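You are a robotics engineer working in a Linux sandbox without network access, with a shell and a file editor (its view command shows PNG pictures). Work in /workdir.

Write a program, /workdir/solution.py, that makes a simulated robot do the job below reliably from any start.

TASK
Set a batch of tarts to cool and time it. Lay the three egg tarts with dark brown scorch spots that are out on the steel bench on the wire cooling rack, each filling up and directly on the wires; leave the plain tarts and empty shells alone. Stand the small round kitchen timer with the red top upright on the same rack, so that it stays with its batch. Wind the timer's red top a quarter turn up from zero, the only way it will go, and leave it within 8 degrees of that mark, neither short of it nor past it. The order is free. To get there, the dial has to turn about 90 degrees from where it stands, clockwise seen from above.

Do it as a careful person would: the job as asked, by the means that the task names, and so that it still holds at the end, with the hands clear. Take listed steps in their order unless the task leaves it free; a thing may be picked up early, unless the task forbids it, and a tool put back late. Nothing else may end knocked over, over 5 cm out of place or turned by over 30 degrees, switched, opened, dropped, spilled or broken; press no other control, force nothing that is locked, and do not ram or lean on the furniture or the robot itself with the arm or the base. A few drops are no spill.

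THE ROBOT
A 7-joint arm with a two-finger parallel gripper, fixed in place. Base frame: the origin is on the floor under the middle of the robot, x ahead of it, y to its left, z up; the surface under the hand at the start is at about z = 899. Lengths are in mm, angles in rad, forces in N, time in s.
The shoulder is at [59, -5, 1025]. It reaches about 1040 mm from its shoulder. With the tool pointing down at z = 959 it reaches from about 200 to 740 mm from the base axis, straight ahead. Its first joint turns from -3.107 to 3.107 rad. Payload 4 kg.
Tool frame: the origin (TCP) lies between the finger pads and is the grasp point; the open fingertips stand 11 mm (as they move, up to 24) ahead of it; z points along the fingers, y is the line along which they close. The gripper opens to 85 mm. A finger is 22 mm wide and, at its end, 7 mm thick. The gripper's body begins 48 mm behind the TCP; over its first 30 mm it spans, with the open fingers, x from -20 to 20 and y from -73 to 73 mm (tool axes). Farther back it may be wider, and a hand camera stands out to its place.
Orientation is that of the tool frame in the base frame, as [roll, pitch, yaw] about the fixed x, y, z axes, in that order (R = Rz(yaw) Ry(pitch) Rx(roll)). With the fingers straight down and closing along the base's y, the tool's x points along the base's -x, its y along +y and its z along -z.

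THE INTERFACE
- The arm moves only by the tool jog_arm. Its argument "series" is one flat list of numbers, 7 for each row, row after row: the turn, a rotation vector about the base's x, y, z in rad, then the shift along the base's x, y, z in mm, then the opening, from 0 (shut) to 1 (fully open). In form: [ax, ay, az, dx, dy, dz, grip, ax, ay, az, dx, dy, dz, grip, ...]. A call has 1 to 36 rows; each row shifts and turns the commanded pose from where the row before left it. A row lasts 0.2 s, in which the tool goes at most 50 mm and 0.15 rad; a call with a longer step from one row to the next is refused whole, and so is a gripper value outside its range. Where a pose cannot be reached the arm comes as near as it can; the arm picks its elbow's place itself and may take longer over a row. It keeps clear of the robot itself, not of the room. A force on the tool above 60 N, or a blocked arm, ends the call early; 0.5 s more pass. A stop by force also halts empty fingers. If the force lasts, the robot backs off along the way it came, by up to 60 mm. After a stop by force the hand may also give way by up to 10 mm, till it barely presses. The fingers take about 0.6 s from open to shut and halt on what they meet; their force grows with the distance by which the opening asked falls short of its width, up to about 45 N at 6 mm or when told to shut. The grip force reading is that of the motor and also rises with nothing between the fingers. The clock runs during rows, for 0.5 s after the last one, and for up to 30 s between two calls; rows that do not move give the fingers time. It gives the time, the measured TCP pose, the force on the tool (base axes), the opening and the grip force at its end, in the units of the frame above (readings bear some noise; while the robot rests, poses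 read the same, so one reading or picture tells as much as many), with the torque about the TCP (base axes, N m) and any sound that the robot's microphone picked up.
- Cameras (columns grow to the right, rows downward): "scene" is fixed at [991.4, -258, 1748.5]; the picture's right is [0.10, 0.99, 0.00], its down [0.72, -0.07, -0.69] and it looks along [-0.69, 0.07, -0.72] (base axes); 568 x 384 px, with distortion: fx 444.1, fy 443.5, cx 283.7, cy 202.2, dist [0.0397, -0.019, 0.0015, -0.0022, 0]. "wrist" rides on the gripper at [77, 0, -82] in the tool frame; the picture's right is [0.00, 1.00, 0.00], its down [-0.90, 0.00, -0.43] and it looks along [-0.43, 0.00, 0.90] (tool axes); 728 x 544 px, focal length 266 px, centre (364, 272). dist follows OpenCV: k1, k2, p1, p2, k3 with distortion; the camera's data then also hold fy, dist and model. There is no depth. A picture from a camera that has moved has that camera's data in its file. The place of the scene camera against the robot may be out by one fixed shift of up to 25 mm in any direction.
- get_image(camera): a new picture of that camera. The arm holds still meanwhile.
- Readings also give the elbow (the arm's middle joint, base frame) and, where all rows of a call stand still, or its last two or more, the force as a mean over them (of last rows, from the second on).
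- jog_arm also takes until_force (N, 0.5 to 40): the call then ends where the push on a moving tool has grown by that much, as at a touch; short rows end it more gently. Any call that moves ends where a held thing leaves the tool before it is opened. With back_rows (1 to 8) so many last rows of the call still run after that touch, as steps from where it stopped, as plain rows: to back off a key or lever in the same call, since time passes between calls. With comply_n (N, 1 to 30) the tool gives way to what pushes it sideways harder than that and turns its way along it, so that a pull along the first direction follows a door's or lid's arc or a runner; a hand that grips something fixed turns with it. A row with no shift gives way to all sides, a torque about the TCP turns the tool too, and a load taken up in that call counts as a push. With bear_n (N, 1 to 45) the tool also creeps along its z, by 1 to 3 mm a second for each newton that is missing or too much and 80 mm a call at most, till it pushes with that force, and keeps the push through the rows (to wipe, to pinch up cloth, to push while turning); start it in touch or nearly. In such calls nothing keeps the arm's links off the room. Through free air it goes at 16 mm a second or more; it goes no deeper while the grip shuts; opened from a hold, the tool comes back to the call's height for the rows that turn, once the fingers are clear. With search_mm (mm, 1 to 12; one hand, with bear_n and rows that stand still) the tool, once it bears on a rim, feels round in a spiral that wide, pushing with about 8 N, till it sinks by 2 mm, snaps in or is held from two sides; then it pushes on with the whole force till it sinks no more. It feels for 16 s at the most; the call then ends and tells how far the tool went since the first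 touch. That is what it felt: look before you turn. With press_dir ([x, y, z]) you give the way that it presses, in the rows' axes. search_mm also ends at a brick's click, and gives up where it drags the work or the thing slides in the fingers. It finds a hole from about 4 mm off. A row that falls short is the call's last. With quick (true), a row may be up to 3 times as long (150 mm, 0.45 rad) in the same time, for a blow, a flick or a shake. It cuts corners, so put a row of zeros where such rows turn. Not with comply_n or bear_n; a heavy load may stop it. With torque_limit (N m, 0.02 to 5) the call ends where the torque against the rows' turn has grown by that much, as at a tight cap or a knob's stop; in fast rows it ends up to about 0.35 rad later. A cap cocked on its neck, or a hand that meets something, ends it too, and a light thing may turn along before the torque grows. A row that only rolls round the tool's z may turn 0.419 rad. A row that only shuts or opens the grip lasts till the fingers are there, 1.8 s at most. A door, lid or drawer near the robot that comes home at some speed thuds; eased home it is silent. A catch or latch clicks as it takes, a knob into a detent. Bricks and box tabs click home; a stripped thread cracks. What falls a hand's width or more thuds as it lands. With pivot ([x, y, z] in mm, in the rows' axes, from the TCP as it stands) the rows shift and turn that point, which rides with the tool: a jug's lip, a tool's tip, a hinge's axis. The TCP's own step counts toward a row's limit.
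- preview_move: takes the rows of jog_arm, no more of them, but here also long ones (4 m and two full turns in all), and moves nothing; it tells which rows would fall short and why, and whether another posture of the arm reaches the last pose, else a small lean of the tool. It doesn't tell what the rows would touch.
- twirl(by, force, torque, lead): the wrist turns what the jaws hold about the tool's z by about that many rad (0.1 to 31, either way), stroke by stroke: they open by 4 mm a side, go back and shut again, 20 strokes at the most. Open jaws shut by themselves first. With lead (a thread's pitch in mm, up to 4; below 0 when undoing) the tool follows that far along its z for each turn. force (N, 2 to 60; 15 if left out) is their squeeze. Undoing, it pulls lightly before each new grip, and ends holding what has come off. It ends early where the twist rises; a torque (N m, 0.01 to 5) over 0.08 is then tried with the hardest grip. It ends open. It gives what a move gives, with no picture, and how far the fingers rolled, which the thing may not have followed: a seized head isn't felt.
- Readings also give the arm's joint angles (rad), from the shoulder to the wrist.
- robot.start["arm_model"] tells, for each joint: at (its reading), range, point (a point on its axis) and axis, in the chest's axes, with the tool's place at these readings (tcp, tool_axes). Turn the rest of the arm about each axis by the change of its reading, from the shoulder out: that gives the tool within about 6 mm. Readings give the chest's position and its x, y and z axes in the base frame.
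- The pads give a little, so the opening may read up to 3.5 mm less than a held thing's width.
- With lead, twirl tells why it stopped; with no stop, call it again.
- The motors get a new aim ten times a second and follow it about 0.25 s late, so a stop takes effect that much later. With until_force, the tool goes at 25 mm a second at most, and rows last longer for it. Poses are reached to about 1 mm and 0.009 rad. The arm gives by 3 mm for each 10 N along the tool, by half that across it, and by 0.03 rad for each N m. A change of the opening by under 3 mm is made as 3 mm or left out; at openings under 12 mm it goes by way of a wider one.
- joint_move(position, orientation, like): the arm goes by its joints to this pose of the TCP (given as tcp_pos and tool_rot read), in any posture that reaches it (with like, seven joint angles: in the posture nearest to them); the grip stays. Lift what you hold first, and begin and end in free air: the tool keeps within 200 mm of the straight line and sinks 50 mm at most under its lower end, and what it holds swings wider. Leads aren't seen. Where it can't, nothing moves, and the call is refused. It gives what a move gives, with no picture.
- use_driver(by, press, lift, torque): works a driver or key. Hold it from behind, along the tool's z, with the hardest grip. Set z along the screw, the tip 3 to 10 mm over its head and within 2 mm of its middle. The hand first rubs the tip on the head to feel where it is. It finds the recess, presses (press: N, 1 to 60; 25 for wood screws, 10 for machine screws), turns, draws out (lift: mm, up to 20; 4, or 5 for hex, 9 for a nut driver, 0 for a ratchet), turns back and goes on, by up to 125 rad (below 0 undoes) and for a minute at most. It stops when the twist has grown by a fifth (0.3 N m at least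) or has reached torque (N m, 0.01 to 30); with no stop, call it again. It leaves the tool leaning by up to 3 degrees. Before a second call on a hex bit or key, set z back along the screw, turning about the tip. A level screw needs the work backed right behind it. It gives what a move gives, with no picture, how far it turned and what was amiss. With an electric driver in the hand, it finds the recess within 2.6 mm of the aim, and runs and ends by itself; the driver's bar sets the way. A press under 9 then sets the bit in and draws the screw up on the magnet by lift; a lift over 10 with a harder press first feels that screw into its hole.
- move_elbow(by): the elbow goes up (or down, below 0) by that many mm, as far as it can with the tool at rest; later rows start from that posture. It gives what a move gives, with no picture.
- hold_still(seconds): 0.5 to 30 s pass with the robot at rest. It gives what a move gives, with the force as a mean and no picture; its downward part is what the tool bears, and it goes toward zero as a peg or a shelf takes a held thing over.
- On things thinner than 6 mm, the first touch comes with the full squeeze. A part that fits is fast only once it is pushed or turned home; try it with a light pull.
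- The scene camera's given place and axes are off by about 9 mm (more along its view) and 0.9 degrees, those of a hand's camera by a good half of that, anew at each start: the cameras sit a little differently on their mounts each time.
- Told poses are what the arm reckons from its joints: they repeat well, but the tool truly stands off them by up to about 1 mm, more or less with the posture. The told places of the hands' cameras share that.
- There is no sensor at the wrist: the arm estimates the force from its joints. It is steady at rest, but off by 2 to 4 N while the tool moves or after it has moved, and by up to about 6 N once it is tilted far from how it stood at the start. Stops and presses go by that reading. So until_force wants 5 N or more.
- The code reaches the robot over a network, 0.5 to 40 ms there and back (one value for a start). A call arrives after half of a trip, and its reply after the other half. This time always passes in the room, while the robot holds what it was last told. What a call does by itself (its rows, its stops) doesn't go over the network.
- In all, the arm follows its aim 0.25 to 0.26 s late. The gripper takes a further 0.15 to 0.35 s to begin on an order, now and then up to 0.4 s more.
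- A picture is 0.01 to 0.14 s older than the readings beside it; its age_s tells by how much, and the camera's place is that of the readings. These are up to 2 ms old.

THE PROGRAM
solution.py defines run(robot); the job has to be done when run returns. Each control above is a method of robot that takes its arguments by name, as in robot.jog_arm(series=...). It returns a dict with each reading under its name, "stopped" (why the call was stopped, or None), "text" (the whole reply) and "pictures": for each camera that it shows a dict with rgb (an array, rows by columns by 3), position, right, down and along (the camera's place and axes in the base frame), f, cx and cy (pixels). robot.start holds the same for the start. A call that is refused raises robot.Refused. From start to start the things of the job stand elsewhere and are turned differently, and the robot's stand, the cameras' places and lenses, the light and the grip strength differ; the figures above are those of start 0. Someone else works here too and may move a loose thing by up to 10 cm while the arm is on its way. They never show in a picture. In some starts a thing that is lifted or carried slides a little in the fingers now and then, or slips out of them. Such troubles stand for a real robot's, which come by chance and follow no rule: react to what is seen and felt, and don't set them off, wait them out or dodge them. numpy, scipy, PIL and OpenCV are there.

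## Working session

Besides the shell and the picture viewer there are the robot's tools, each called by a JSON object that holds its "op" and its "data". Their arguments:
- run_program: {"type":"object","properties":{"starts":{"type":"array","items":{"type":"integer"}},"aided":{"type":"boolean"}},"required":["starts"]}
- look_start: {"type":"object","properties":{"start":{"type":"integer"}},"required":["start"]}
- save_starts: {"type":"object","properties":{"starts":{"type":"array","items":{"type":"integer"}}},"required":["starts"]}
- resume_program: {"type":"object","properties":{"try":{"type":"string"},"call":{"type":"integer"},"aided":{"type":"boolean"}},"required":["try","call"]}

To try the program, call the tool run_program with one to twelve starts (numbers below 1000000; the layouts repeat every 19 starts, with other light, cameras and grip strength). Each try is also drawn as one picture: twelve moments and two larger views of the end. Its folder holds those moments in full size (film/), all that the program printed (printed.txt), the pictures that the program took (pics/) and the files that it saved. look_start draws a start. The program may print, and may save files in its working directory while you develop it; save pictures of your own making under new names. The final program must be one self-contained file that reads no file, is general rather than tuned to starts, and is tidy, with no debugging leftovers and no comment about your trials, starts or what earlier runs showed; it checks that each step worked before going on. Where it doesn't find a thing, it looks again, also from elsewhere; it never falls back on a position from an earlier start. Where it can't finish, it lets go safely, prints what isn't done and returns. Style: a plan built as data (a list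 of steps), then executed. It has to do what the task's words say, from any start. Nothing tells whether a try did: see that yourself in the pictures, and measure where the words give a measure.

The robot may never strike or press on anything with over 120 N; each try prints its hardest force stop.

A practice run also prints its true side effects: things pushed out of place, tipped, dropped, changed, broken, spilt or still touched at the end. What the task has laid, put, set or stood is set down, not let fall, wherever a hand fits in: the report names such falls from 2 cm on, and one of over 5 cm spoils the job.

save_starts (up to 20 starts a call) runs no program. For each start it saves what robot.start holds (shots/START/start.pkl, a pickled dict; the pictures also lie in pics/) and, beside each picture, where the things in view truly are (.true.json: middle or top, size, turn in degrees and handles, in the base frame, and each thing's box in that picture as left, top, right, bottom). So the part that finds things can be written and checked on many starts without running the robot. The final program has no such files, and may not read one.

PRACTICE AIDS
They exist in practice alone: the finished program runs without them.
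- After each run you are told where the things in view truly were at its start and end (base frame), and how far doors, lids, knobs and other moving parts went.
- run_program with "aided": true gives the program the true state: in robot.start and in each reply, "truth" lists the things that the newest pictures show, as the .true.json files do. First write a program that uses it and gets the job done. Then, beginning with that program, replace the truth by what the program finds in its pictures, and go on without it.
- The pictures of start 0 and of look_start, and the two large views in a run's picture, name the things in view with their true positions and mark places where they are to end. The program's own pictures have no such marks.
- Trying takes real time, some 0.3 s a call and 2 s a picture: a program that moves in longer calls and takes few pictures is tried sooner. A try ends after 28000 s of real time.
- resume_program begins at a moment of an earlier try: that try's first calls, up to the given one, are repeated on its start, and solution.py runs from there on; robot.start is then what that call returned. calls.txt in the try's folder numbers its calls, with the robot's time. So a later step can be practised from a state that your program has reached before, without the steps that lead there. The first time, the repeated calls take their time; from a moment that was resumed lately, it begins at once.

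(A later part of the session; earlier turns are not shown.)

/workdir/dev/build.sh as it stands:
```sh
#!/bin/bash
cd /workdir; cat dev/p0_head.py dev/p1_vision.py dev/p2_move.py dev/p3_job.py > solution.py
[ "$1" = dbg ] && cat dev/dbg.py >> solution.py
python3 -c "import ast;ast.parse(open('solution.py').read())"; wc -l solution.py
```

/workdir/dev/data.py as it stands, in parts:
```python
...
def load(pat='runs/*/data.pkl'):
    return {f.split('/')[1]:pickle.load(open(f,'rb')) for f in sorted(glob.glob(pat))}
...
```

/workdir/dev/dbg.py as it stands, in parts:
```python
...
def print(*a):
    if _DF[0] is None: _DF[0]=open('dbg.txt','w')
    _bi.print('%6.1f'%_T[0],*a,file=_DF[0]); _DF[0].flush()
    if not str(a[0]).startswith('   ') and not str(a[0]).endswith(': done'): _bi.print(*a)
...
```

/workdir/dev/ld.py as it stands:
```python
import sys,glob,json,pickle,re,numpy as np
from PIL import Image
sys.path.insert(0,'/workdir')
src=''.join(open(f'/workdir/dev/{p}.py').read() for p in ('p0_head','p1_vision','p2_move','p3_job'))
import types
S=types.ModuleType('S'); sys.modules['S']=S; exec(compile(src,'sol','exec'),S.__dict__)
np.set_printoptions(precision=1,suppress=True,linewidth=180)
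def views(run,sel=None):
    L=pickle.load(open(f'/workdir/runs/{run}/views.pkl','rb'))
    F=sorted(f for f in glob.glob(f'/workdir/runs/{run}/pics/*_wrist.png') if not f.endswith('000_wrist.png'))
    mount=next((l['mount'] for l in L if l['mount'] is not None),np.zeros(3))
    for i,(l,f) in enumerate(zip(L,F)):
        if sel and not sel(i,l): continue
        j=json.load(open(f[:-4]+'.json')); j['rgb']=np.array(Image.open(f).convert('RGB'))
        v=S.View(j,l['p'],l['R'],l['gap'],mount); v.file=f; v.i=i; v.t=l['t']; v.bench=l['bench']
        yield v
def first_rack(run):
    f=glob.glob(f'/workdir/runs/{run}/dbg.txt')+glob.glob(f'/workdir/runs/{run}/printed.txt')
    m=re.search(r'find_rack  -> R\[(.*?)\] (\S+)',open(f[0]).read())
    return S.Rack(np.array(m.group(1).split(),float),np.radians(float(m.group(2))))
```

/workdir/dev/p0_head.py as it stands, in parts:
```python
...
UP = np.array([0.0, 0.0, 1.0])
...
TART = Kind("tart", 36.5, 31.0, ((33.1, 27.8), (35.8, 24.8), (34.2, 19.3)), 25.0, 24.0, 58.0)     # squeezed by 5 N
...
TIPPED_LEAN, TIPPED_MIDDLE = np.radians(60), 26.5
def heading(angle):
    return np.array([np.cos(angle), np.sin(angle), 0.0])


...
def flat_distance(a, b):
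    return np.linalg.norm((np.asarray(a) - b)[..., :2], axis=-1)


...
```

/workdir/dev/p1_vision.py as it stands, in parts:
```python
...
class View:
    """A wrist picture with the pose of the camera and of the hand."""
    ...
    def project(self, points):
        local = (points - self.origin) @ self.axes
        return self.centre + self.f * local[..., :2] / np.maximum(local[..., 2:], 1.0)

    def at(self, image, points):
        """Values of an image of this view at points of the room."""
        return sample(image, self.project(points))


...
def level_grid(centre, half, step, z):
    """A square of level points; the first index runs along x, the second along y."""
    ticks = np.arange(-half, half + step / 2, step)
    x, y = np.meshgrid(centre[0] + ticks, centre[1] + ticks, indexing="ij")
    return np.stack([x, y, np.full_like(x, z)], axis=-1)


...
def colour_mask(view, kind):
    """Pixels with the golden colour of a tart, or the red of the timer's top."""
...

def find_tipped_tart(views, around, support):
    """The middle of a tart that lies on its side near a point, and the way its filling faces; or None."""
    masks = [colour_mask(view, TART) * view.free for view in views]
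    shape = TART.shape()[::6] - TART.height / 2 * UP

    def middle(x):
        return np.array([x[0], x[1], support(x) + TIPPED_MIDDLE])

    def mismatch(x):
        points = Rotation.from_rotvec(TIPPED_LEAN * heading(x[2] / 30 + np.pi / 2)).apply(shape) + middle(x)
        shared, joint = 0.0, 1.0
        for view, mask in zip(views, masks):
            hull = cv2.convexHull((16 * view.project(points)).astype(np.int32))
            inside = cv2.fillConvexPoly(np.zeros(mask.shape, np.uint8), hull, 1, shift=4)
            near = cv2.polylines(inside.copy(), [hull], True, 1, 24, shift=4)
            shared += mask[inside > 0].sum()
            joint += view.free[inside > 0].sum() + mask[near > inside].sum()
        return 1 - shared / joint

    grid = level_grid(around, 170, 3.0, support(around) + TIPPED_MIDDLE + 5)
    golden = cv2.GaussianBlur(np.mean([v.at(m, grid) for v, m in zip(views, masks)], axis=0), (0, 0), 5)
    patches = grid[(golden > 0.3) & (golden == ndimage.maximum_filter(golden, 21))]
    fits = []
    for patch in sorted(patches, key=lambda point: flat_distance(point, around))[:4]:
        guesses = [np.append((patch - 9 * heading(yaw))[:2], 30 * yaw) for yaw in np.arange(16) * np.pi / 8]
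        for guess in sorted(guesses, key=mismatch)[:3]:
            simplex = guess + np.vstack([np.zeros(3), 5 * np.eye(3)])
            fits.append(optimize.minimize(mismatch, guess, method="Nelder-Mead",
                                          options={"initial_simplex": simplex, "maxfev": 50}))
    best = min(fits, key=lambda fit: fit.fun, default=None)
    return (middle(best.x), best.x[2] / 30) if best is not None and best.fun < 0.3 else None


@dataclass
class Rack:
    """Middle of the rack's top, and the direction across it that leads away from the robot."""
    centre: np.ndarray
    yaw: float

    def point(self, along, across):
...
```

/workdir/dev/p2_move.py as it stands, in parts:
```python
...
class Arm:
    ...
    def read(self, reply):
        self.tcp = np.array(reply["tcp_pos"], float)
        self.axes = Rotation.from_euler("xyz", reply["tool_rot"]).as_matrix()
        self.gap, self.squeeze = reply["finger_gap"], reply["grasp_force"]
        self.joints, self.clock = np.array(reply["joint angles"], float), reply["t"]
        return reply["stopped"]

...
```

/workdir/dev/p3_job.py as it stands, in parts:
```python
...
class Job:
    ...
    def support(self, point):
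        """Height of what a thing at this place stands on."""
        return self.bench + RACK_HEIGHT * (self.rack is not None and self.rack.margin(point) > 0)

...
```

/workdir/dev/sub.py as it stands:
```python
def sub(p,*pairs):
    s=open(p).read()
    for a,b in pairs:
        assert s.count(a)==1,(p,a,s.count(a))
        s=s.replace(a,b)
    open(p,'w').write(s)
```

```bash
cd /workdir && cat dev/p3_job.py
```

```text
# ---------------------------------------------------------------------------------------------
# The job
# ---------------------------------------------------------------------------------------------

@dataclass(eq=False)
class Thing:
    kind: Kind
    foot: np.ndarray
    seen_from: float           # distance of the camera


class Job:
    """What is known about the bench, and the steps that change it."""

    def __init__(self, robot):
        self.arm = Arm(robot)
        self.mount = None
        self.bench, self.bench_weight = NOMINAL_BENCH, 0.01
        self.rack = None
        self.inward = None         # direction from the bench's front to its back
        self.open_depth = None     # up to this depth nothing tall stands on the bench
        self.things = []
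        self.held = None           # height of the TCP over the foot of what it holds
        self.lost_at = None        # where a thing was last had, if it has not been seen standing since
        self.rack_doubts = 0
        self.scale_at_zero = None
        self.dial = 0.0

    # What is where ---------------------------------------------------------------------------

    def snap(self):
        picture = self.arm.robot.get_image(camera="wrist")["pictures"]["wrist"]
        mount = np.zeros(3) if self.mount is None else self.mount
        return View(picture, self.arm.tcp, self.arm.axes, self.arm.gap, mount)

    def look(self):
        view = self.snap()
        self.note(view)
        return view

    def support(self, point):
        """Height of what a thing at this place stands on."""
        return self.bench + RACK_HEIGHT * (self.rack is not None and self.rack.margin(point) > 0)

    def identify(self, view, kind, foot):
        """The thing that a round patch shows, or None if it is not one of the job's."""
        foot, quality = fit_outline(view, kind, foot, 15.0)
        ray = foot + kind.face * UP - view.origin
        distance, rise = np.linalg.norm(ray), foot[2] - self.support(foot)
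        if quality < 0.6 or abs(rise) > 18 + 0.03 * distance or flat_distance(foot, SHOULDER) > 920:
            return None
        known = any(t.kind is kind and flat_distance(t.foot, foot) < 15 for t in self.things)
        if kind is TART and not known and scorched_share(view, foot) < 0.012:
            return None
        if distance > 300:
            return Thing(kind, foot - ray * rise / ray[2], distance)
        if quality > 0.9 and abs(self.rack.margin(foot)) > kind.radius:
            weight = (150 / distance) ** 4
            self.bench_weight += weight
            self.bench += rise * weight / self.bench_weight
            self.rack.centre[2] = self.bench + RACK_HEIGHT
        return Thing(kind, foot, distance)

    def note(self, view):
        """Brings the list of things up to date with a picture."""
        for kind in (TART, TIMER):
            mask = colour_mask(view, kind)
            for thing in [t for t in self.things if t.kind is kind]:
                disc = level_grid(thing.foot, 20, 4.0, thing.foot[2] + kind.face)
                if view.at(view.free, disc).min() > 0.5 and view.at(mask, disc).mean() < 0.5:
                    self.things.remove(thing)
            for foot in round_patches(view, kind, self.bench + RACK_HEIGHT / 2):
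                new = self.identify(view, kind, foot)
                if new is None:
                    continue
                same = [t for t in self.things
                        if t.kind is kind and (kind is TIMER or flat_distance(t.foot, new.foot) < 50)]
                if not any(t.seen_from < 0.7 * new.seen_from and flat_distance(t.foot, new.foot) < 12 for t in same):
                    self.things = [t for t in self.things if t not in same] + [new]

    def in_place(self, thing):
        if abs(thing.foot[2] - self.rack.centre[2]) > 9:
            return False
        if thing.kind is TIMER:
            return any(flat_distance(thing.foot, self.rack.point(*slot)) < 30 for slot in SLOTS["timer"])
        return self.rack.margin(thing.foot) > thing.kind.radius + 12

    def missing(self, kind):
        """How many things of a kind the rack still lacks."""
        return (3 if kind is TART else 1) - sum(t.kind is kind and self.in_place(t) for t in self.things)

    def waiting(self, kind):
        """The things of a kind that are still to be fetched, nearest to the rack first."""
        things = [t for t in self.things if t.kind is kind and not self.in_place(t)]
        return sorted(things, key=self.distance_to_rack)[:max(0, self.missing(kind))]

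    def distance_to_rack(self, thing):
        return flat_distance(thing.foot, self.rack.centre)

    def all_found(self):
        return self.rack is not None and all(len(self.waiting(k)) >= self.missing(k) for k in (TART, TIMER))

    def posts(self, but=None):
        return np.array([[*t.foot[:2], t.foot[2] + t.kind.height, t.kind.radius]
                         for t in self.things if t is not but]).reshape(-1, 4)

    def go(self, pose):
        self.arm.travel(pose, self.bench + 180)

    def survey(self):
        """Sweeps the camera over the bench; sweeps again from elsewhere if something is missing."""
        sweeps = [(np.arange(55, -96, -30), 430, 300, 90), (np.arange(-110, 71, 30), 480, 240, -90)]
        for angles, radius, height, twist in sweeps:
            poses = [around_base(a, radius, self.bench + height, np.radians(twist), 0.2) for a in np.radians(angles)]
            if self.mount is None:
                self.arm.unfold(poses[0])
            views = []
            for pose in poses:
                self.go(pose)
                views.append(self.snap())
            if self.mount is None:
                self.mount = calibrate_mount(views)
                for view in views:
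                    view.set_mount(self.mount)
            self.rack = find_rack(views, np.array([250, -100, self.bench + RACK_HEIGHT]), 660, self.rack)
            if self.rack is None:
                continue
            if self.inward is None:
                self.inward = bench_direction(views, self.rack)
                self.open_depth = self.rack.centre @ heading(self.inward) + 150
            for view in views:
                self.note(view)
            if self.all_found():
                return
        raise Trouble("not everything was found")

    def inspect_rack(self):
        """Looks down on the rack and on what stands on it."""
        self.go(Pose(self.rack.centre + 275 * UP, self.rack.yaw))
        self.arm.relax()
        view = self.snap()
        rack = find_rack([view], self.rack.centre, 360, self.rack)
        if rack is None:
            return self.survey()
        self.rack = rack
        self.note(view)

    # Choosing poses --------------------------------------------------------------------------

    def choose_grasp(self, thing, view=None):
        """The most upright grasp that is in reach and clear of neighbours and of the bench's back."""
        posts = self.posts(but=thing)
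        if view is not None:
            clutter = clutter_points(view, thing.foot, self.bench)
            clutter = clutter[flat_distance(clutter, thing.foot) > thing.kind.radius + 16]
            posts = np.vstack([posts, np.column_stack([clutter[:, :2], np.tile((self.bench + 30, 0), (len(clutter), 1))])])
        depth_limit = max(self.open_depth, thing.foot @ heading(self.inward) + 22)
        hand, options = hand_points(OPEN), []
        for swing, lean in itertools.product(range(-90, 91, 15), (0, 15, 25, 35, 45)):
            pose = Pose(thing.foot + thing.kind.grasp * UP, self.inward + np.radians(swing), np.radians(lean))
            if abs(pose.twist) > 2.4:
                continue
            points = np.vstack([hand @ pose.axes.T + pose.backed(d).position for d in (0, 25)])
            low = points[points[:, 2] < self.bench + 100]
            on_wires = (self.rack.margin(low) > -6) & (low[:, 2] < self.rack.centre[2] + 2)
            cost = (0.1 * lean + 0.05 * abs(swing) + 5 * max(pose.strain(), pose.backed(150).strain())
                    + crowding(clearance(low, posts), 15) + 40 * on_wires.any()
                    + max(0.0, (points @ heading(self.inward)).max() - depth_limit))
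            options.append((cost, pose))
        return min(options, key=lambda option: option[0])[1]

    def carry_path(self, kind, stops):
        """Poses that carry the held thing along straight legs, low where it can; and their cost."""
        start, end = stops[0], stops[-1]
        corners = np.array([stop.position for stop in stops])
        run = np.concatenate([[0], np.cumsum(flat_distance(corners[1:], corners[:-1]))])
        turn = wrap(end.yaw - self.inward) - wrap(start.yaw - self.inward)
        rim = np.array([kind.radius * heading(a) - self.held * UP for a in np.arange(16) * np.pi / 8])
        hand, posts, poses, lifts, cost = hand_points(self.arm.gap), self.posts(), [], [], 0.01 * run[-1]
        for share in np.linspace(0, 1, int(max(run[-1], 300 * abs(turn)) / 22) + 2):
            x, y = (np.interp(share * run[-1], run, corners[:, k]) for k in (0, 1))
            pose = Pose(np.array([x, y, self.bench + self.held]), start.yaw + share * turn, end.tilt)
            points = np.vstack([hand @ pose.axes.T, rim]) + pose.position
            lifts.append(next((h for h in CARRY_LIFTS if clearance(points + h * UP, posts) > 10), CARRY_LIFTS[-1]))
            poses.append(pose)
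        lifts = ndimage.maximum_filter1d(lifts, 3)
        poses = [pose.shifted(lift * UP) for pose, lift in zip(poses, lifts)]
        return cost + 0.1 * (lifts - CARRY_LIFTS[0]).sum() + 2 * max(p.strain() for p in poses), poses

    def choose_way(self, kind, tilt):
        """The carry to the best free place on the rack, and the pose that sets the thing down."""
        here, hand, posts, landings = self.arm.pose, hand_points(OPEN), self.posts(), []
        for along, across in SLOTS[kind.name]:
            foot, options = self.rack.point(along, across), []
            room = clearance(foot[None], posts) - kind.radius
            for swing in range(-90, 91, 15):
                pose = Pose(foot + self.held * UP, azimuth(foot) + np.radians(swing), tilt)
                options.append((0.03 * abs(swing) + 5 * pose.strain() + crowding(room, 25)
                                + crowding(clearance(hand @ pose.axes.T + pose.position, posts), 14)
                                + (8 * (across < 0) if kind is TART else 0.2 * abs(along)), pose))
            landings += sorted(options, key=lambda option: option[0])[:2]
        detours = [[]] + [[Pose(self.rack.point(a, b), 0)] for a in (-150, -40, 40, 150) for b in (-40, 130)]
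        ways = []
        for cost, landing in sorted(landings, key=lambda option: option[0])[:5]:
            for detour in detours:
                extra, path = self.carry_path(kind, [here, *detour, landing])
                ways.append((cost + extra, path, landing))
        return min(ways, key=lambda way: way[0])[1:]

    # Fetching --------------------------------------------------------------------------------

    def nearest(self, kind, point):
        things = [t for t in self.things if t.kind is kind and flat_distance(t.foot, point) < 130]
        if not things:
            raise Trouble(f"the {kind.name} is no longer there")
        return min(things, key=lambda t: flat_distance(t.foot, point))

    def sight(self, kind, point):
        """Takes a picture and returns it with the thing that it shows nearest to a point."""
        before = list(self.things)
        view = self.look()
        thing = self.nearest(kind, point)
        if thing in before and self.identify(view, kind, thing.foot) is None:
            self.things.remove(thing)
            raise Trouble(f"the {kind.name} cannot be made out")
        return view, thing

    def line_up(self, thing):
        """Brings the open hand before a thing, following it if it has moved. Returns the grasp."""
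        for _ in range(4):
            self.go(self.choose_grasp(thing).backed(150))
            view, seen = self.sight(thing.kind, thing.foot)
            if flat_distance(seen.foot, thing.foot) < 40:
                thing, grasp = seen, self.choose_grasp(seen, view)
                if abs(wrap(grasp.yaw - self.arm.pose.yaw)) + abs(grasp.tilt - self.arm.pose.tilt) > 0.1:
                    self.go(grasp.backed(150))
                self.arm.follow([grasp.backed(65)], step=25)
                view, seen = self.sight(thing.kind, thing.foot)
                if flat_distance(seen.foot, thing.foot) < 10:
                    floor = max(seen.foot[2], self.bench - 1)
                    return seen, Pose(np.append(seen.foot[:2], floor + seen.kind.grasp), grasp.yaw, grasp.tilt)
                self.arm.follow([grasp.backed(150)])
            thing = seen
        raise Trouble(f"the {thing.kind.name} does not stay put")

    def close_on(self, kind):
        self.arm.grip(kind.opening)
        self.check_hold(kind)

    def check_hold(self, kind):
        holding = abs(self.arm.gap - 2 * kind.radius) < 5 if kind is TIMER else self.arm.squeeze > 1.0
        if not holding:
            self.held, self.lost_at = None, self.arm.tcp
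            raise Trouble(f"the {kind.name} is not between the fingers")

    def carry(self, kind, poses, step):
        """Follows poses with a thing in the fingers; goes on after a slide if the hold has lasted."""
        for _ in range(5):
            stopped = self.arm.try_path(poses, step)
            if stopped:
                self.arm.settle()
            self.check_hold(kind)
            if not stopped or "left the tool" not in stopped:
                break
            passed = np.argmin([np.linalg.norm(pose.position - self.arm.tcp) for pose in poses])
            poses = poses[min(passed + 1, len(poses) - 1):]
        if np.linalg.norm(poses[-1].position - self.arm.tcp) > 8:
            raise Trouble(stopped or "the arm fell short of its goal")

    def pick_up(self, thing):
        """Grasps and lifts a thing. Returns the grasp, whose tilt the hand has to keep."""
        thing, grasp = self.line_up(thing)
        kind = thing.kind
        self.arm.follow([grasp.backed(45)], step=10)
        self.arm.feel([grasp], 6.0)
        foot, quality = fit_outline(self.snap(), kind, thing.foot, 3.0)
        if quality < 0.15 or flat_distance(foot, thing.foot) > 7:
            raise Trouble(f"the {kind.name} has moved")
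        self.close_on(kind)
        self.held = self.arm.tcp[2] - self.support(thing.foot)
        self.things.remove(thing)
        rise = max(15.0, self.bench + CARRY_LIFTS[0] - self.support(thing.foot))
        loose = grasp.shifted(6 * UP)
        self.carry(kind, [loose], 4.0)
        self.arm.settle()
        self.check_hold(kind)
        if kind is TIMER:      # tall enough to stand under a knob or handle, so it is drawn out first
            self.arm.feel([loose.backed((rise - 6) / np.cos(grasp.tilt))], 10.0)
            self.check_hold(kind)
        else:
            self.carry(kind, [grasp.shifted(rise * UP)], 8.0)
        return grasp

    def set_down(self, pose):
        """Lowers the held thing till it stands, lets go and lifts the hand off."""
        self.arm.try_path([pose.shifted(-2 * UP)], 4.0, until_force=6.0)
        if self.arm.tcp[2] > pose.position[2] + 4:
            self.arm.try_path([pose.shifted(-2 * UP)], 3.0, until_force=8.0)
        self.held = None
        self.arm.grip(OPEN)
        self.arm.follow([self.arm.pose.shifted(85 * UP)], step=15)

    def carry_to_rack(self, kind, grasp):
        """Takes the held thing over its place on the rack, or puts it back if the rack is elsewhere."""
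        path, landing = self.choose_way(kind, grasp.tilt)
        self.carry(kind, path, 30.0)
        if self.rack_doubts < 2 and rack_has_moved(self.snap(), self.rack):
            self.rack_doubts += 1
            self.carry(kind, path[::-1], 30.0)
            self.recover()
            self.inspect_rack()
            raise Trouble("the rack has moved")
        return landing

    def look_round(self, place):
        """Looks at a place from three sides."""
        foot = np.append(place[:2], self.support(place))
        above = self.choose_grasp(Thing(TART, foot, 0.0)).backed(150)
        views = []
        for along, across in ((-90, -20), (0, -90), (90, -20)):
            pose = above.shifted(along * heading(self.inward + np.pi / 2) + across * heading(self.inward))
            self.go(min((pose.shifted(-d * heading(azimuth(foot))) for d in (0, 40, 80)), key=Pose.strain))
            views.append(self.look())
        return views

    def right_tart(self, middle, yaw):
        """Nudges the upper rim of a tart that lies on its side, so that it rocks back onto its base."""
        foot = middle - TIPPED_MIDDLE * UP
        hand = self.choose_grasp(Thing(TART, foot, 0.0))
        start, end = (Pose(foot + 52 * UP + out * heading(yaw), hand.yaw, hand.tilt).backed(24) for out in (32, -16))
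        self.go(start.backed(90))
        self.arm.grip(0.0)
        self.arm.follow([start.backed(30)], step=15)
        self.arm.feel([start], 7.0)
        self.arm.feel([end], 7.0)
        self.arm.follow([end.backed(90)], step=15)
        self.arm.grip(OPEN)

    def search(self):
        """Finds what is unaccounted for: round the place where it was lost, else on the whole bench."""
        place, self.lost_at = self.lost_at, None
        for _ in range(0 if place is None else 4):
            views = self.look_round(place)
            tipped = find_tipped_tart(views, place, self.support)
            if tipped is None:
                break
            place = tipped[0]
            self.things = [t for t in self.things if flat_distance(t.foot, place) > 40]
            self.right_tart(*tipped)
        if not self.all_found():
            self.survey()

    def fetch(self, kind):
        """Puts one more thing of a kind on the rack and checks that it is there."""
        if self.missing(kind) > 0 and (not self.waiting(kind) or self.lost_at is not None and not self.all_found()):
            self.search()
        if not self.waiting(kind):
            return
        lacking, thing = self.missing(kind), self.waiting(kind)[0]
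        self.lost_at = thing.foot
        landing = self.carry_to_rack(kind, self.pick_up(thing))
        self.lost_at = landing.position
        self.set_down(landing)
        self.inspect_rack()
        if self.missing(kind) >= lacking:
            raise Trouble(f"the {kind.name} is not on the rack as it should be")
        self.lost_at = None

    def recover(self):
        """Sets down whatever is held, frees the hand and looks at where it was."""
        if self.held is not None and self.arm.squeeze > 1.0:
            foot = np.append(self.arm.tcp[:2], self.support(self.arm.tcp))
            self.set_down(Pose(foot + self.held * UP, self.arm.pose.yaw, self.arm.pose.tilt))
            self.lost_at = foot
        self.held = None
        self.arm.grip(OPEN)
        if self.rack is not None and self.arm.tcp[2] < self.bench + 145:
            pose = self.arm.pose
            rise = self.bench + 150 - self.arm.tcp[2]
            over_rack = self.rack.margin(pose.position) > 0
            self.arm.try_path([pose.shifted(rise * UP) if over_rack else pose.backed(rise / np.cos(pose.tilt))], 15.0)
            self.look()

    # Winding ---------------------------------------------------------------------------------

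    def timer(self):
        placed = [t for t in self.things if t.kind is TIMER and self.in_place(t)]
        if not placed:
            raise Trouble("the timer is not on the rack")
        return placed[0]

    def view_sides(self, twists):
        """Photographs the timer from some sides. Returns the reading of its side and its foot."""
        views, feet = [], []
        for twist in twists:
            foot = self.timer().foot
            side = azimuth(foot) + twist
            poses = [Pose(foot + out * heading(side) + 86 * UP, side, tilt) for out, tilt in ((52, -0.12), (35, 0.0))]
            self.go(min(poses, key=Pose.strain))
            view = self.look()
            foot, quality = fit_outline(view, TIMER, self.timer().foot, 3.0)
            if quality > 0.6:
                views.append(view)
                feet.append(foot)
        if len(feet) < len(twists) or np.ptp(feet, axis=0).max() > 6:
            raise Trouble("the timer was not seen steadily")
        return read_side(views, feet), np.mean(feet, axis=0)

    def view_all_round(self):
        side, foot = self.view_sides(np.radians([-144, -72, 0, 72, 144]))
        if side is None:
            raise Trouble("the timer's index line was not found")
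        return side, foot

    def turn_dial(self, foot, degrees):
        """Turns the top clockwise, bearing down so that the body stays where it is."""
        angle = np.radians(degrees)
        grasp = Pose(foot + 57 * UP, azimuth(foot) + angle / 2)
        self.go(grasp.backed(35))
        self.arm.follow([grasp.backed(33)])
        seen, quality = fit_outline(self.snap(), TIMER, foot, 3.0)
        if quality < 0.4 or flat_distance(seen, foot) > 5:
            raise Trouble("the timer has moved")
        self.arm.feel([grasp], 8.0)
        self.close_on(TIMER)
        count = int(abs(angle) / 0.08) + 1
        self.arm.jog([np.zeros(6)] * 4, bear_n=18.0)
        self.arm.jog([np.array([0, 0, -angle / count, 0, 0, 0])] * count + [np.zeros(6)] * 2, bear_n=18.0)
        self.arm.grip(OPEN)
        self.arm.follow([self.arm.pose.shifted(35 * UP)], step=12)

    def read_dial(self, side):
        turn, match = dial_turn(self.scale_at_zero, side)
        if match < 0.45:
            raise Trouble("the timer's scale cannot be read")
        self.dial = turn

    def wind(self):
        """Winds the timer, and corrects it till its scale reads a quarter turn."""
        side, foot = self.view_all_round()
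        if self.scale_at_zero is None:
            self.scale_at_zero = side
        self.read_dial(side)
        for _ in range(4):
            miss = DIAL_AIM - self.dial
            if abs(miss) <= DIAL_TOLERANCE:
                return
            self.turn_dial(foot, miss * (1 + DIAL_SLIP) + np.sign(miss) * DIAL_PLAY)
            twist = np.clip(wrap(np.radians(side[2]) - azimuth(foot)), -2.6, 2.6)
            side, foot = self.view_sides([twist])
            if side is None:
                side, foot = self.view_all_round()
            self.read_dial(side)
        if abs(self.dial - DIAL_AIM) > DIAL_TOLERANCE:
            raise Trouble(f"the dial stands at {self.dial:.0f} degrees")

    def left_undone(self):
        if self.rack is None:
            return ["the rack was not found"]
        undone = [f"{self.missing(k)} {k.name}(s) not on the rack" for k in (TART, TIMER) if self.missing(k) > 0]
        if abs(self.dial - DIAL_AIM) > 2 * DIAL_TOLERANCE:
            undone.append(f"the timer's dial stands at {self.dial:.0f} degrees, not {QUARTER_TURN:.0f}")
        return undone


# ---------------------------------------------------------------------------------------------
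# The plan
# ---------------------------------------------------------------------------------------------

@dataclass(frozen=True)
class Step:
    title: str
    action: object
    arguments: tuple = ()
    attempts: int = 4


def make_plan(job):
    """The steps that are left: the nearest things first, and the timer wound last, since it runs."""
    kinds = [t.kind for t in sorted(job.waiting(TART) + job.waiting(TIMER), key=job.distance_to_rack)]
    for kind in (TART, TIMER):
        kinds += [kind] * (job.missing(kind) - kinds.count(kind))
    return [Step(f"put a {kind.name} on the rack", job.fetch, (kind,)) for kind in kinds] + [
        Step("wind the timer", job.wind, attempts=3),
        Step("check the rack with the hand clear", job.inspect_rack, attempts=2),
    ]


def execute(job, plan):
    for step in plan:
        for _ in range(step.attempts):
            try:
                step.action(*step.arguments)
                print(f"{step.title}: done")
                break
            except (Trouble, job.arm.robot.Refused) as trouble:
                print(f"{step.title}: {trouble}")
                try:
                    job.recover()
                except (Trouble, job.arm.robot.Refused) as worse:
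                    print(f"freeing the hand: {worse}")


def run(robot):
    job = Job(robot)
    execute(job, [Step("find the rack, the tarts and the timer", job.survey, attempts=2)])
    for _ in range(3):
        if job.rack is None or not job.left_undone():
            break
        execute(job, make_plan(job))
    undone = job.left_undone()
    print("NOT DONE: " + "; ".join(undone) if undone else f"Done; the dial reads {job.dial:.0f} degrees.")
```

```bash
cd /workdir && ls runs | tail -12 && cat runs/020_start45/dbg.txt | cut -c1-170 | head -80; ls runs/020_start45/pics | head -40
```

```text
012_start40
012_start42
012_start44
012_start45
013_start45
014_start45
015_start45
016_start45
017_start45
018_start45
019_start45
020_start45
 104.2    . find_tipped_tart  -> ([  73.5 -690.9  922.5], 0.99) 
 108.0    . grip (0.00) -> None gap 0.0 sq 16.5 at [  74.  -640.1 1058. ]
 118.1    . grip (85.00) -> None gap 85.0 sq 0.0 at [  47.4 -679.5 1058.4]
 121.8    . find_tipped_tart  -> ([  51.8 -712.5  922.6], 1.59) 
 126.2    . grip (0.00) -> None gap 0.0 sq 12.4 at [  13.5 -650.5 1051.1]
 136.1    . grip (85.00) -> None gap 85.0 sq 0.0 at [  14.6 -698.5 1052.6]
 140.1    . find_tipped_tart  -> ([  51.7 -717.2  922.7], 2.45) 
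 144.3    . grip (0.00) -> None gap 0.0 sq 17.2 at [ -10.8 -666.5 1052.3]
 154.1    . grip (85.00) -> None gap 85.0 sq 0.0 at [  26.1 -697.2 1050.8]
 157.8    . find_tipped_tart  -> ([  51.  -716.4  922.8], 2.43) 
 162.0    . grip (0.00) -> None gap 0.0 sq 15.6 at [ -11.4 -665.7 1051.6]
 171.9    . grip (85.00) -> None gap 85.0 sq 0.1 at [  25.  -696.7 1051.8]
 171.9 things (timer[ 851.9 -117.1  896. ], tart[ 487. -311.  914.])
 176.2    . find_tipped_tart  -> ([ 244.9 -669.5  922.9], 5.61) 
 180.5    . grip (0.00) -> None gap 0.0 sq 16.6 at [ 231.9 -659.8 1050.8]
 190.4    . grip (85.00) -> None gap 85.0 sq 0.1 at [ 194.7 -629.6 1051. ]
 195.8    . find_tipped_tart  -> ([  54.6 -714.9  922.8], 0.76) 
 203.6    . grip (0.00) -> None gap 0.0 sq 16.7 at [  41.2 -661.9 1052.3]
 213.8    . grip (85.00) -> None gap 85.0 sq 0.1 at [   5.1 -695.6 1051.6]
 217.7    . find_tipped_tart  -> ([  52.2 -717.7  922.9], 2.43) 
 221.9    . grip (0.00) -> None gap 0.0 sq 16.6 at [  -9.6 -667.6 1051.6]
 231.8    . grip (85.00) -> None gap 85.0 sq 0.2 at [  26.8 -698.7 1052.1]
 237.2    . find_tipped_tart  -> ([  51.6 -717.5  922.9], 2.42) 
 241.2    . grip (0.00) -> None gap 0.0 sq 17.4 at [ -10.7 -666.5 1051.5]
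 251.1    . grip (85.00) -> None gap 85.0 sq 0.0 at [  26.2 -698.  1051.3]
 251.1 things (timer[ 851.9 -117.1  896. ], tart[ 487. -311.  914.], tart[ 224.3 -654.   893.8])
 251.1    . cpu 9 s, pictures 24
 251.1 J |q3| 0.27 |q5| 0.56 q6 1.00..1.53 |q7| 1.39 q4 1.41
082_wrist.json
082_wrist.png
085_wrist.json
085_wrist.png
087_wrist.json
087_wrist.png
089_wrist.json
089_wrist.png
102_wrist.json
102_wrist.png
105_wrist.json
105_wrist.png
107_wrist.json
107_wrist.png
120_wrist.json
120_wrist.png
122_wrist.json
122_wrist.png
124_wrist.json
124_wrist.png
137_wrist.json
137_wrist.png
139_wrist.json
139_wrist.png
141_wrist.json
141_wrist.png
154_wrist.json
154_wrist.png
156_wrist.json
156_wrist.png
158_wrist.json
158_wrist.png
171_wrist.json
171_wrist.png
173_wrist.json
173_wrist.png
175_wrist.json
175_wrist.png
188_wrist.json
188_wrist.png
```

```bash
cd /workdir && python3 - <<'EOF'
import sys; sys.path.insert(0,'dev')
from sub import sub
s=open('dev/p1_vision.py').read()
a=s.index('def find_tipped_tart'); b=s.index('@dataclass\nclass Rack')
new='''def find_tipped_tart(views, around, support):
    """The middle of a tart that lies on its side near a point, and the way its filling faces; or None."""
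    masks = [colour_mask(view, TART) * view.free for view in views]
    shape = TART.shape()[::6] - TART.height / 2 * UP

    def middle(x, lean):
        return np.array([x[0], x[1], support(x) + (TIPPED_MIDDLE if lean else TART.height / 2)])

    def mismatch(x, lean):
        points = Rotation.from_rotvec(lean * heading(x[2] / 30 + np.pi / 2)).apply(shape) + middle(x, lean)
        shared, joint = 0.0, 1.0
        for view, mask in zip(views, masks):
            hull = cv2.convexHull((16 * view.project(points)).astype(np.int32))
            inside = cv2.fillConvexPoly(np.zeros(mask.shape, np.uint8), hull, 1, shift=4)
            near = cv2.polylines(inside.copy(), [hull], True, 1, 24, shift=4)
            shared += mask[inside > 0].sum()
            joint += view.free[inside > 0].sum() + mask[near > inside].sum()
        return 1 - shared / joint

    def fit(guess, lean):
        options = {"initial_simplex": guess + np.vstack([np.zeros(3), 5 * np.eye(3)]), "maxfev": 50}
        return optimize.minimize(mismatch, guess, (lean,), method="Nelder-Mead", options=options)

    grid = level_grid(around, 170, 3.0, support(around) + TIPPED_MIDDLE + 5)
    golden = cv2.GaussianBlur(np.mean([v.at(m, grid) for v, m in zip(views, masks)], axis=0), (0, 0), 5)
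    patches = grid[(golden > 0.3) & (golden == ndimage.maximum_filter(golden, 21))]
    for patch in sorted(patches, key=lambda point: flat_distance(point, around))[:4]:
        guesses = [np.append((patch - 9 * heading(yaw))[:2], 30 * yaw) for yaw in np.arange(16) * np.pi / 8]
        guesses.sort(key=lambda guess: mismatch(guess, TIPPED_LEAN))
        tipped = min((fit(guess, TIPPED_LEAN) for guess in guesses[:3]), key=lambda result: result.fun)
        standing = fit(patch * [1, 1, 0], 0.0)
        DBG.append((patch, tipped.x, tipped.fun, standing.fun))
        if tipped.fun < min(0.3, 0.8 * standing.fun):
            return middle(tipped.x, TIPPED_LEAN), tipped.x[2] / 30
    return None


DBG=[]
'''
open('dev/p1_vision.py','w').write(s[:a]+new+s[b:])
EOF
cat > dev/t_tip.py <<'EOF'
from ld import *
import glob
L=pickle.load(open('/workdir/runs/020_start45/views.pkl','rb'))
F=sorted(glob.glob('/workdir/runs/020_start45/pics/*_wrist.png'))
print(len(L),len(F))
F=F[-len(L):]
V=[]
for l,f in zip(L,F):
    j=json.load(open(f[:-4]+'.json')); j['rgb']=np.array(Image.open(f).convert('RGB'))
    V.append(S.View(j,l['p'],l['R'],l['gap'],l['mount']))
pl=[[59.6,-702.9,958.],[73,-690,922],[52,-712,922],[52,-712,922],[221.3,-648.4,958.],[244,-669,922],[52,-712,922],[52,-712,922]]
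for k in range(8):
    S.DBG.clear()
    r=S.find_tipped_tart(V[3*k:3*k+3],np.array(pl[k],float),lambda p:896.)
    print(k,r)
    for d in S.DBG: print('    ',d[0],d[1],'%.2f %.2f'%d[2:])
EOF
cd dev && python3 t_tip.py
```

```text
24 25
0 (array([  73.5, -690.9,  922.5]), np.float64(0.9925975338609191))
     [  75.6 -686.9  927.5] [  73.5 -690.9   29.8] 0.06 0.38
1 (array([ 244. , -670.4,  922.5]), np.float64(5.559327346307329))
     [  53.  -713.   927.5] [  51.9 -712.8   47.5] 0.24 0.05
     [ 242.  -689.   927.5] [ 244.  -670.4  166.8] 0.27 0.71
2 None
     [  50.  -714.   927.5] [  51.4 -717.4   73.1] 0.18 0.04
3 None
     [  50.  -714.   927.5] [  51.1 -716.7   72.4] 0.19 0.07
4 (array([ 244.8, -669.7,  922.5]), np.float64(5.602703969598646))
     [ 249.3 -674.4  927.5] [ 244.8 -669.7  168.1] 0.14 0.57
5 None
     [ 224.  -653.   927.5] [ 224.6 -653.2   92.7] 0.28 0.08
     [  74.  -713.   927.5] [  54.  -715.    22.8] 0.18 0.05
6 None
     [  50.  -714.   927.5] [  52.2 -717.1   72.1] 0.19 0.05
     [ 221.  -654.   927.5] [ 220.4 -656.6   77.8] 0.23 0.08
7 None
     [  50.  -714.   927.5] [  51.7 -717.6   73.4] 0.19 0.04
     [ 221.  -654.   927.5] [ 218.2 -656.8   78.3] 0.23 0.08
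```

```bash
cd /workdir && python3 - <<'EOF'
import sys; sys.path.insert(0,'dev')
from sub import sub
sub('dev/p1_vision.py',("        DBG.append((patch, tipped.x, tipped.fun, standing.fun))\n",""),("DBG=[]\n",""))
EOF
dev/build.sh dbg; grep -n "DBG" solution.py; sed -n '/^def find_tipped_tart/,/^class Rack/p' solution.py | tail -16
```

```text
1178 solution.py

    grid = level_grid(around, 170, 3.0, support(around) + TIPPED_MIDDLE + 5)
    golden = cv2.GaussianBlur(np.mean([v.at(m, grid) for v, m in zip(views, masks)], axis=0), (0, 0), 5)
    patches = grid[(golden > 0.3) & (golden == ndimage.maximum_filter(golden, 21))]
    for patch in sorted(patches, key=lambda point: flat_distance(point, around))[:4]:
        guesses = [np.append((patch - 9 * heading(yaw))[:2], 30 * yaw) for yaw in np.arange(16) * np.pi / 8]
        guesses.sort(key=lambda guess: mismatch(guess, TIPPED_LEAN))
        tipped = min((fit(guess, TIPPED_LEAN) for guess in guesses[:3]), key=lambda result: result.fun)
        standing = fit(patch * [1, 1, 0], 0.0)
        if tipped.fun < min(0.3, 0.8 * standing.fun):
            return middle(tipped.x, TIPPED_LEAN), tipped.x[2] / 30
    return None


@dataclass
class Rack:
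```

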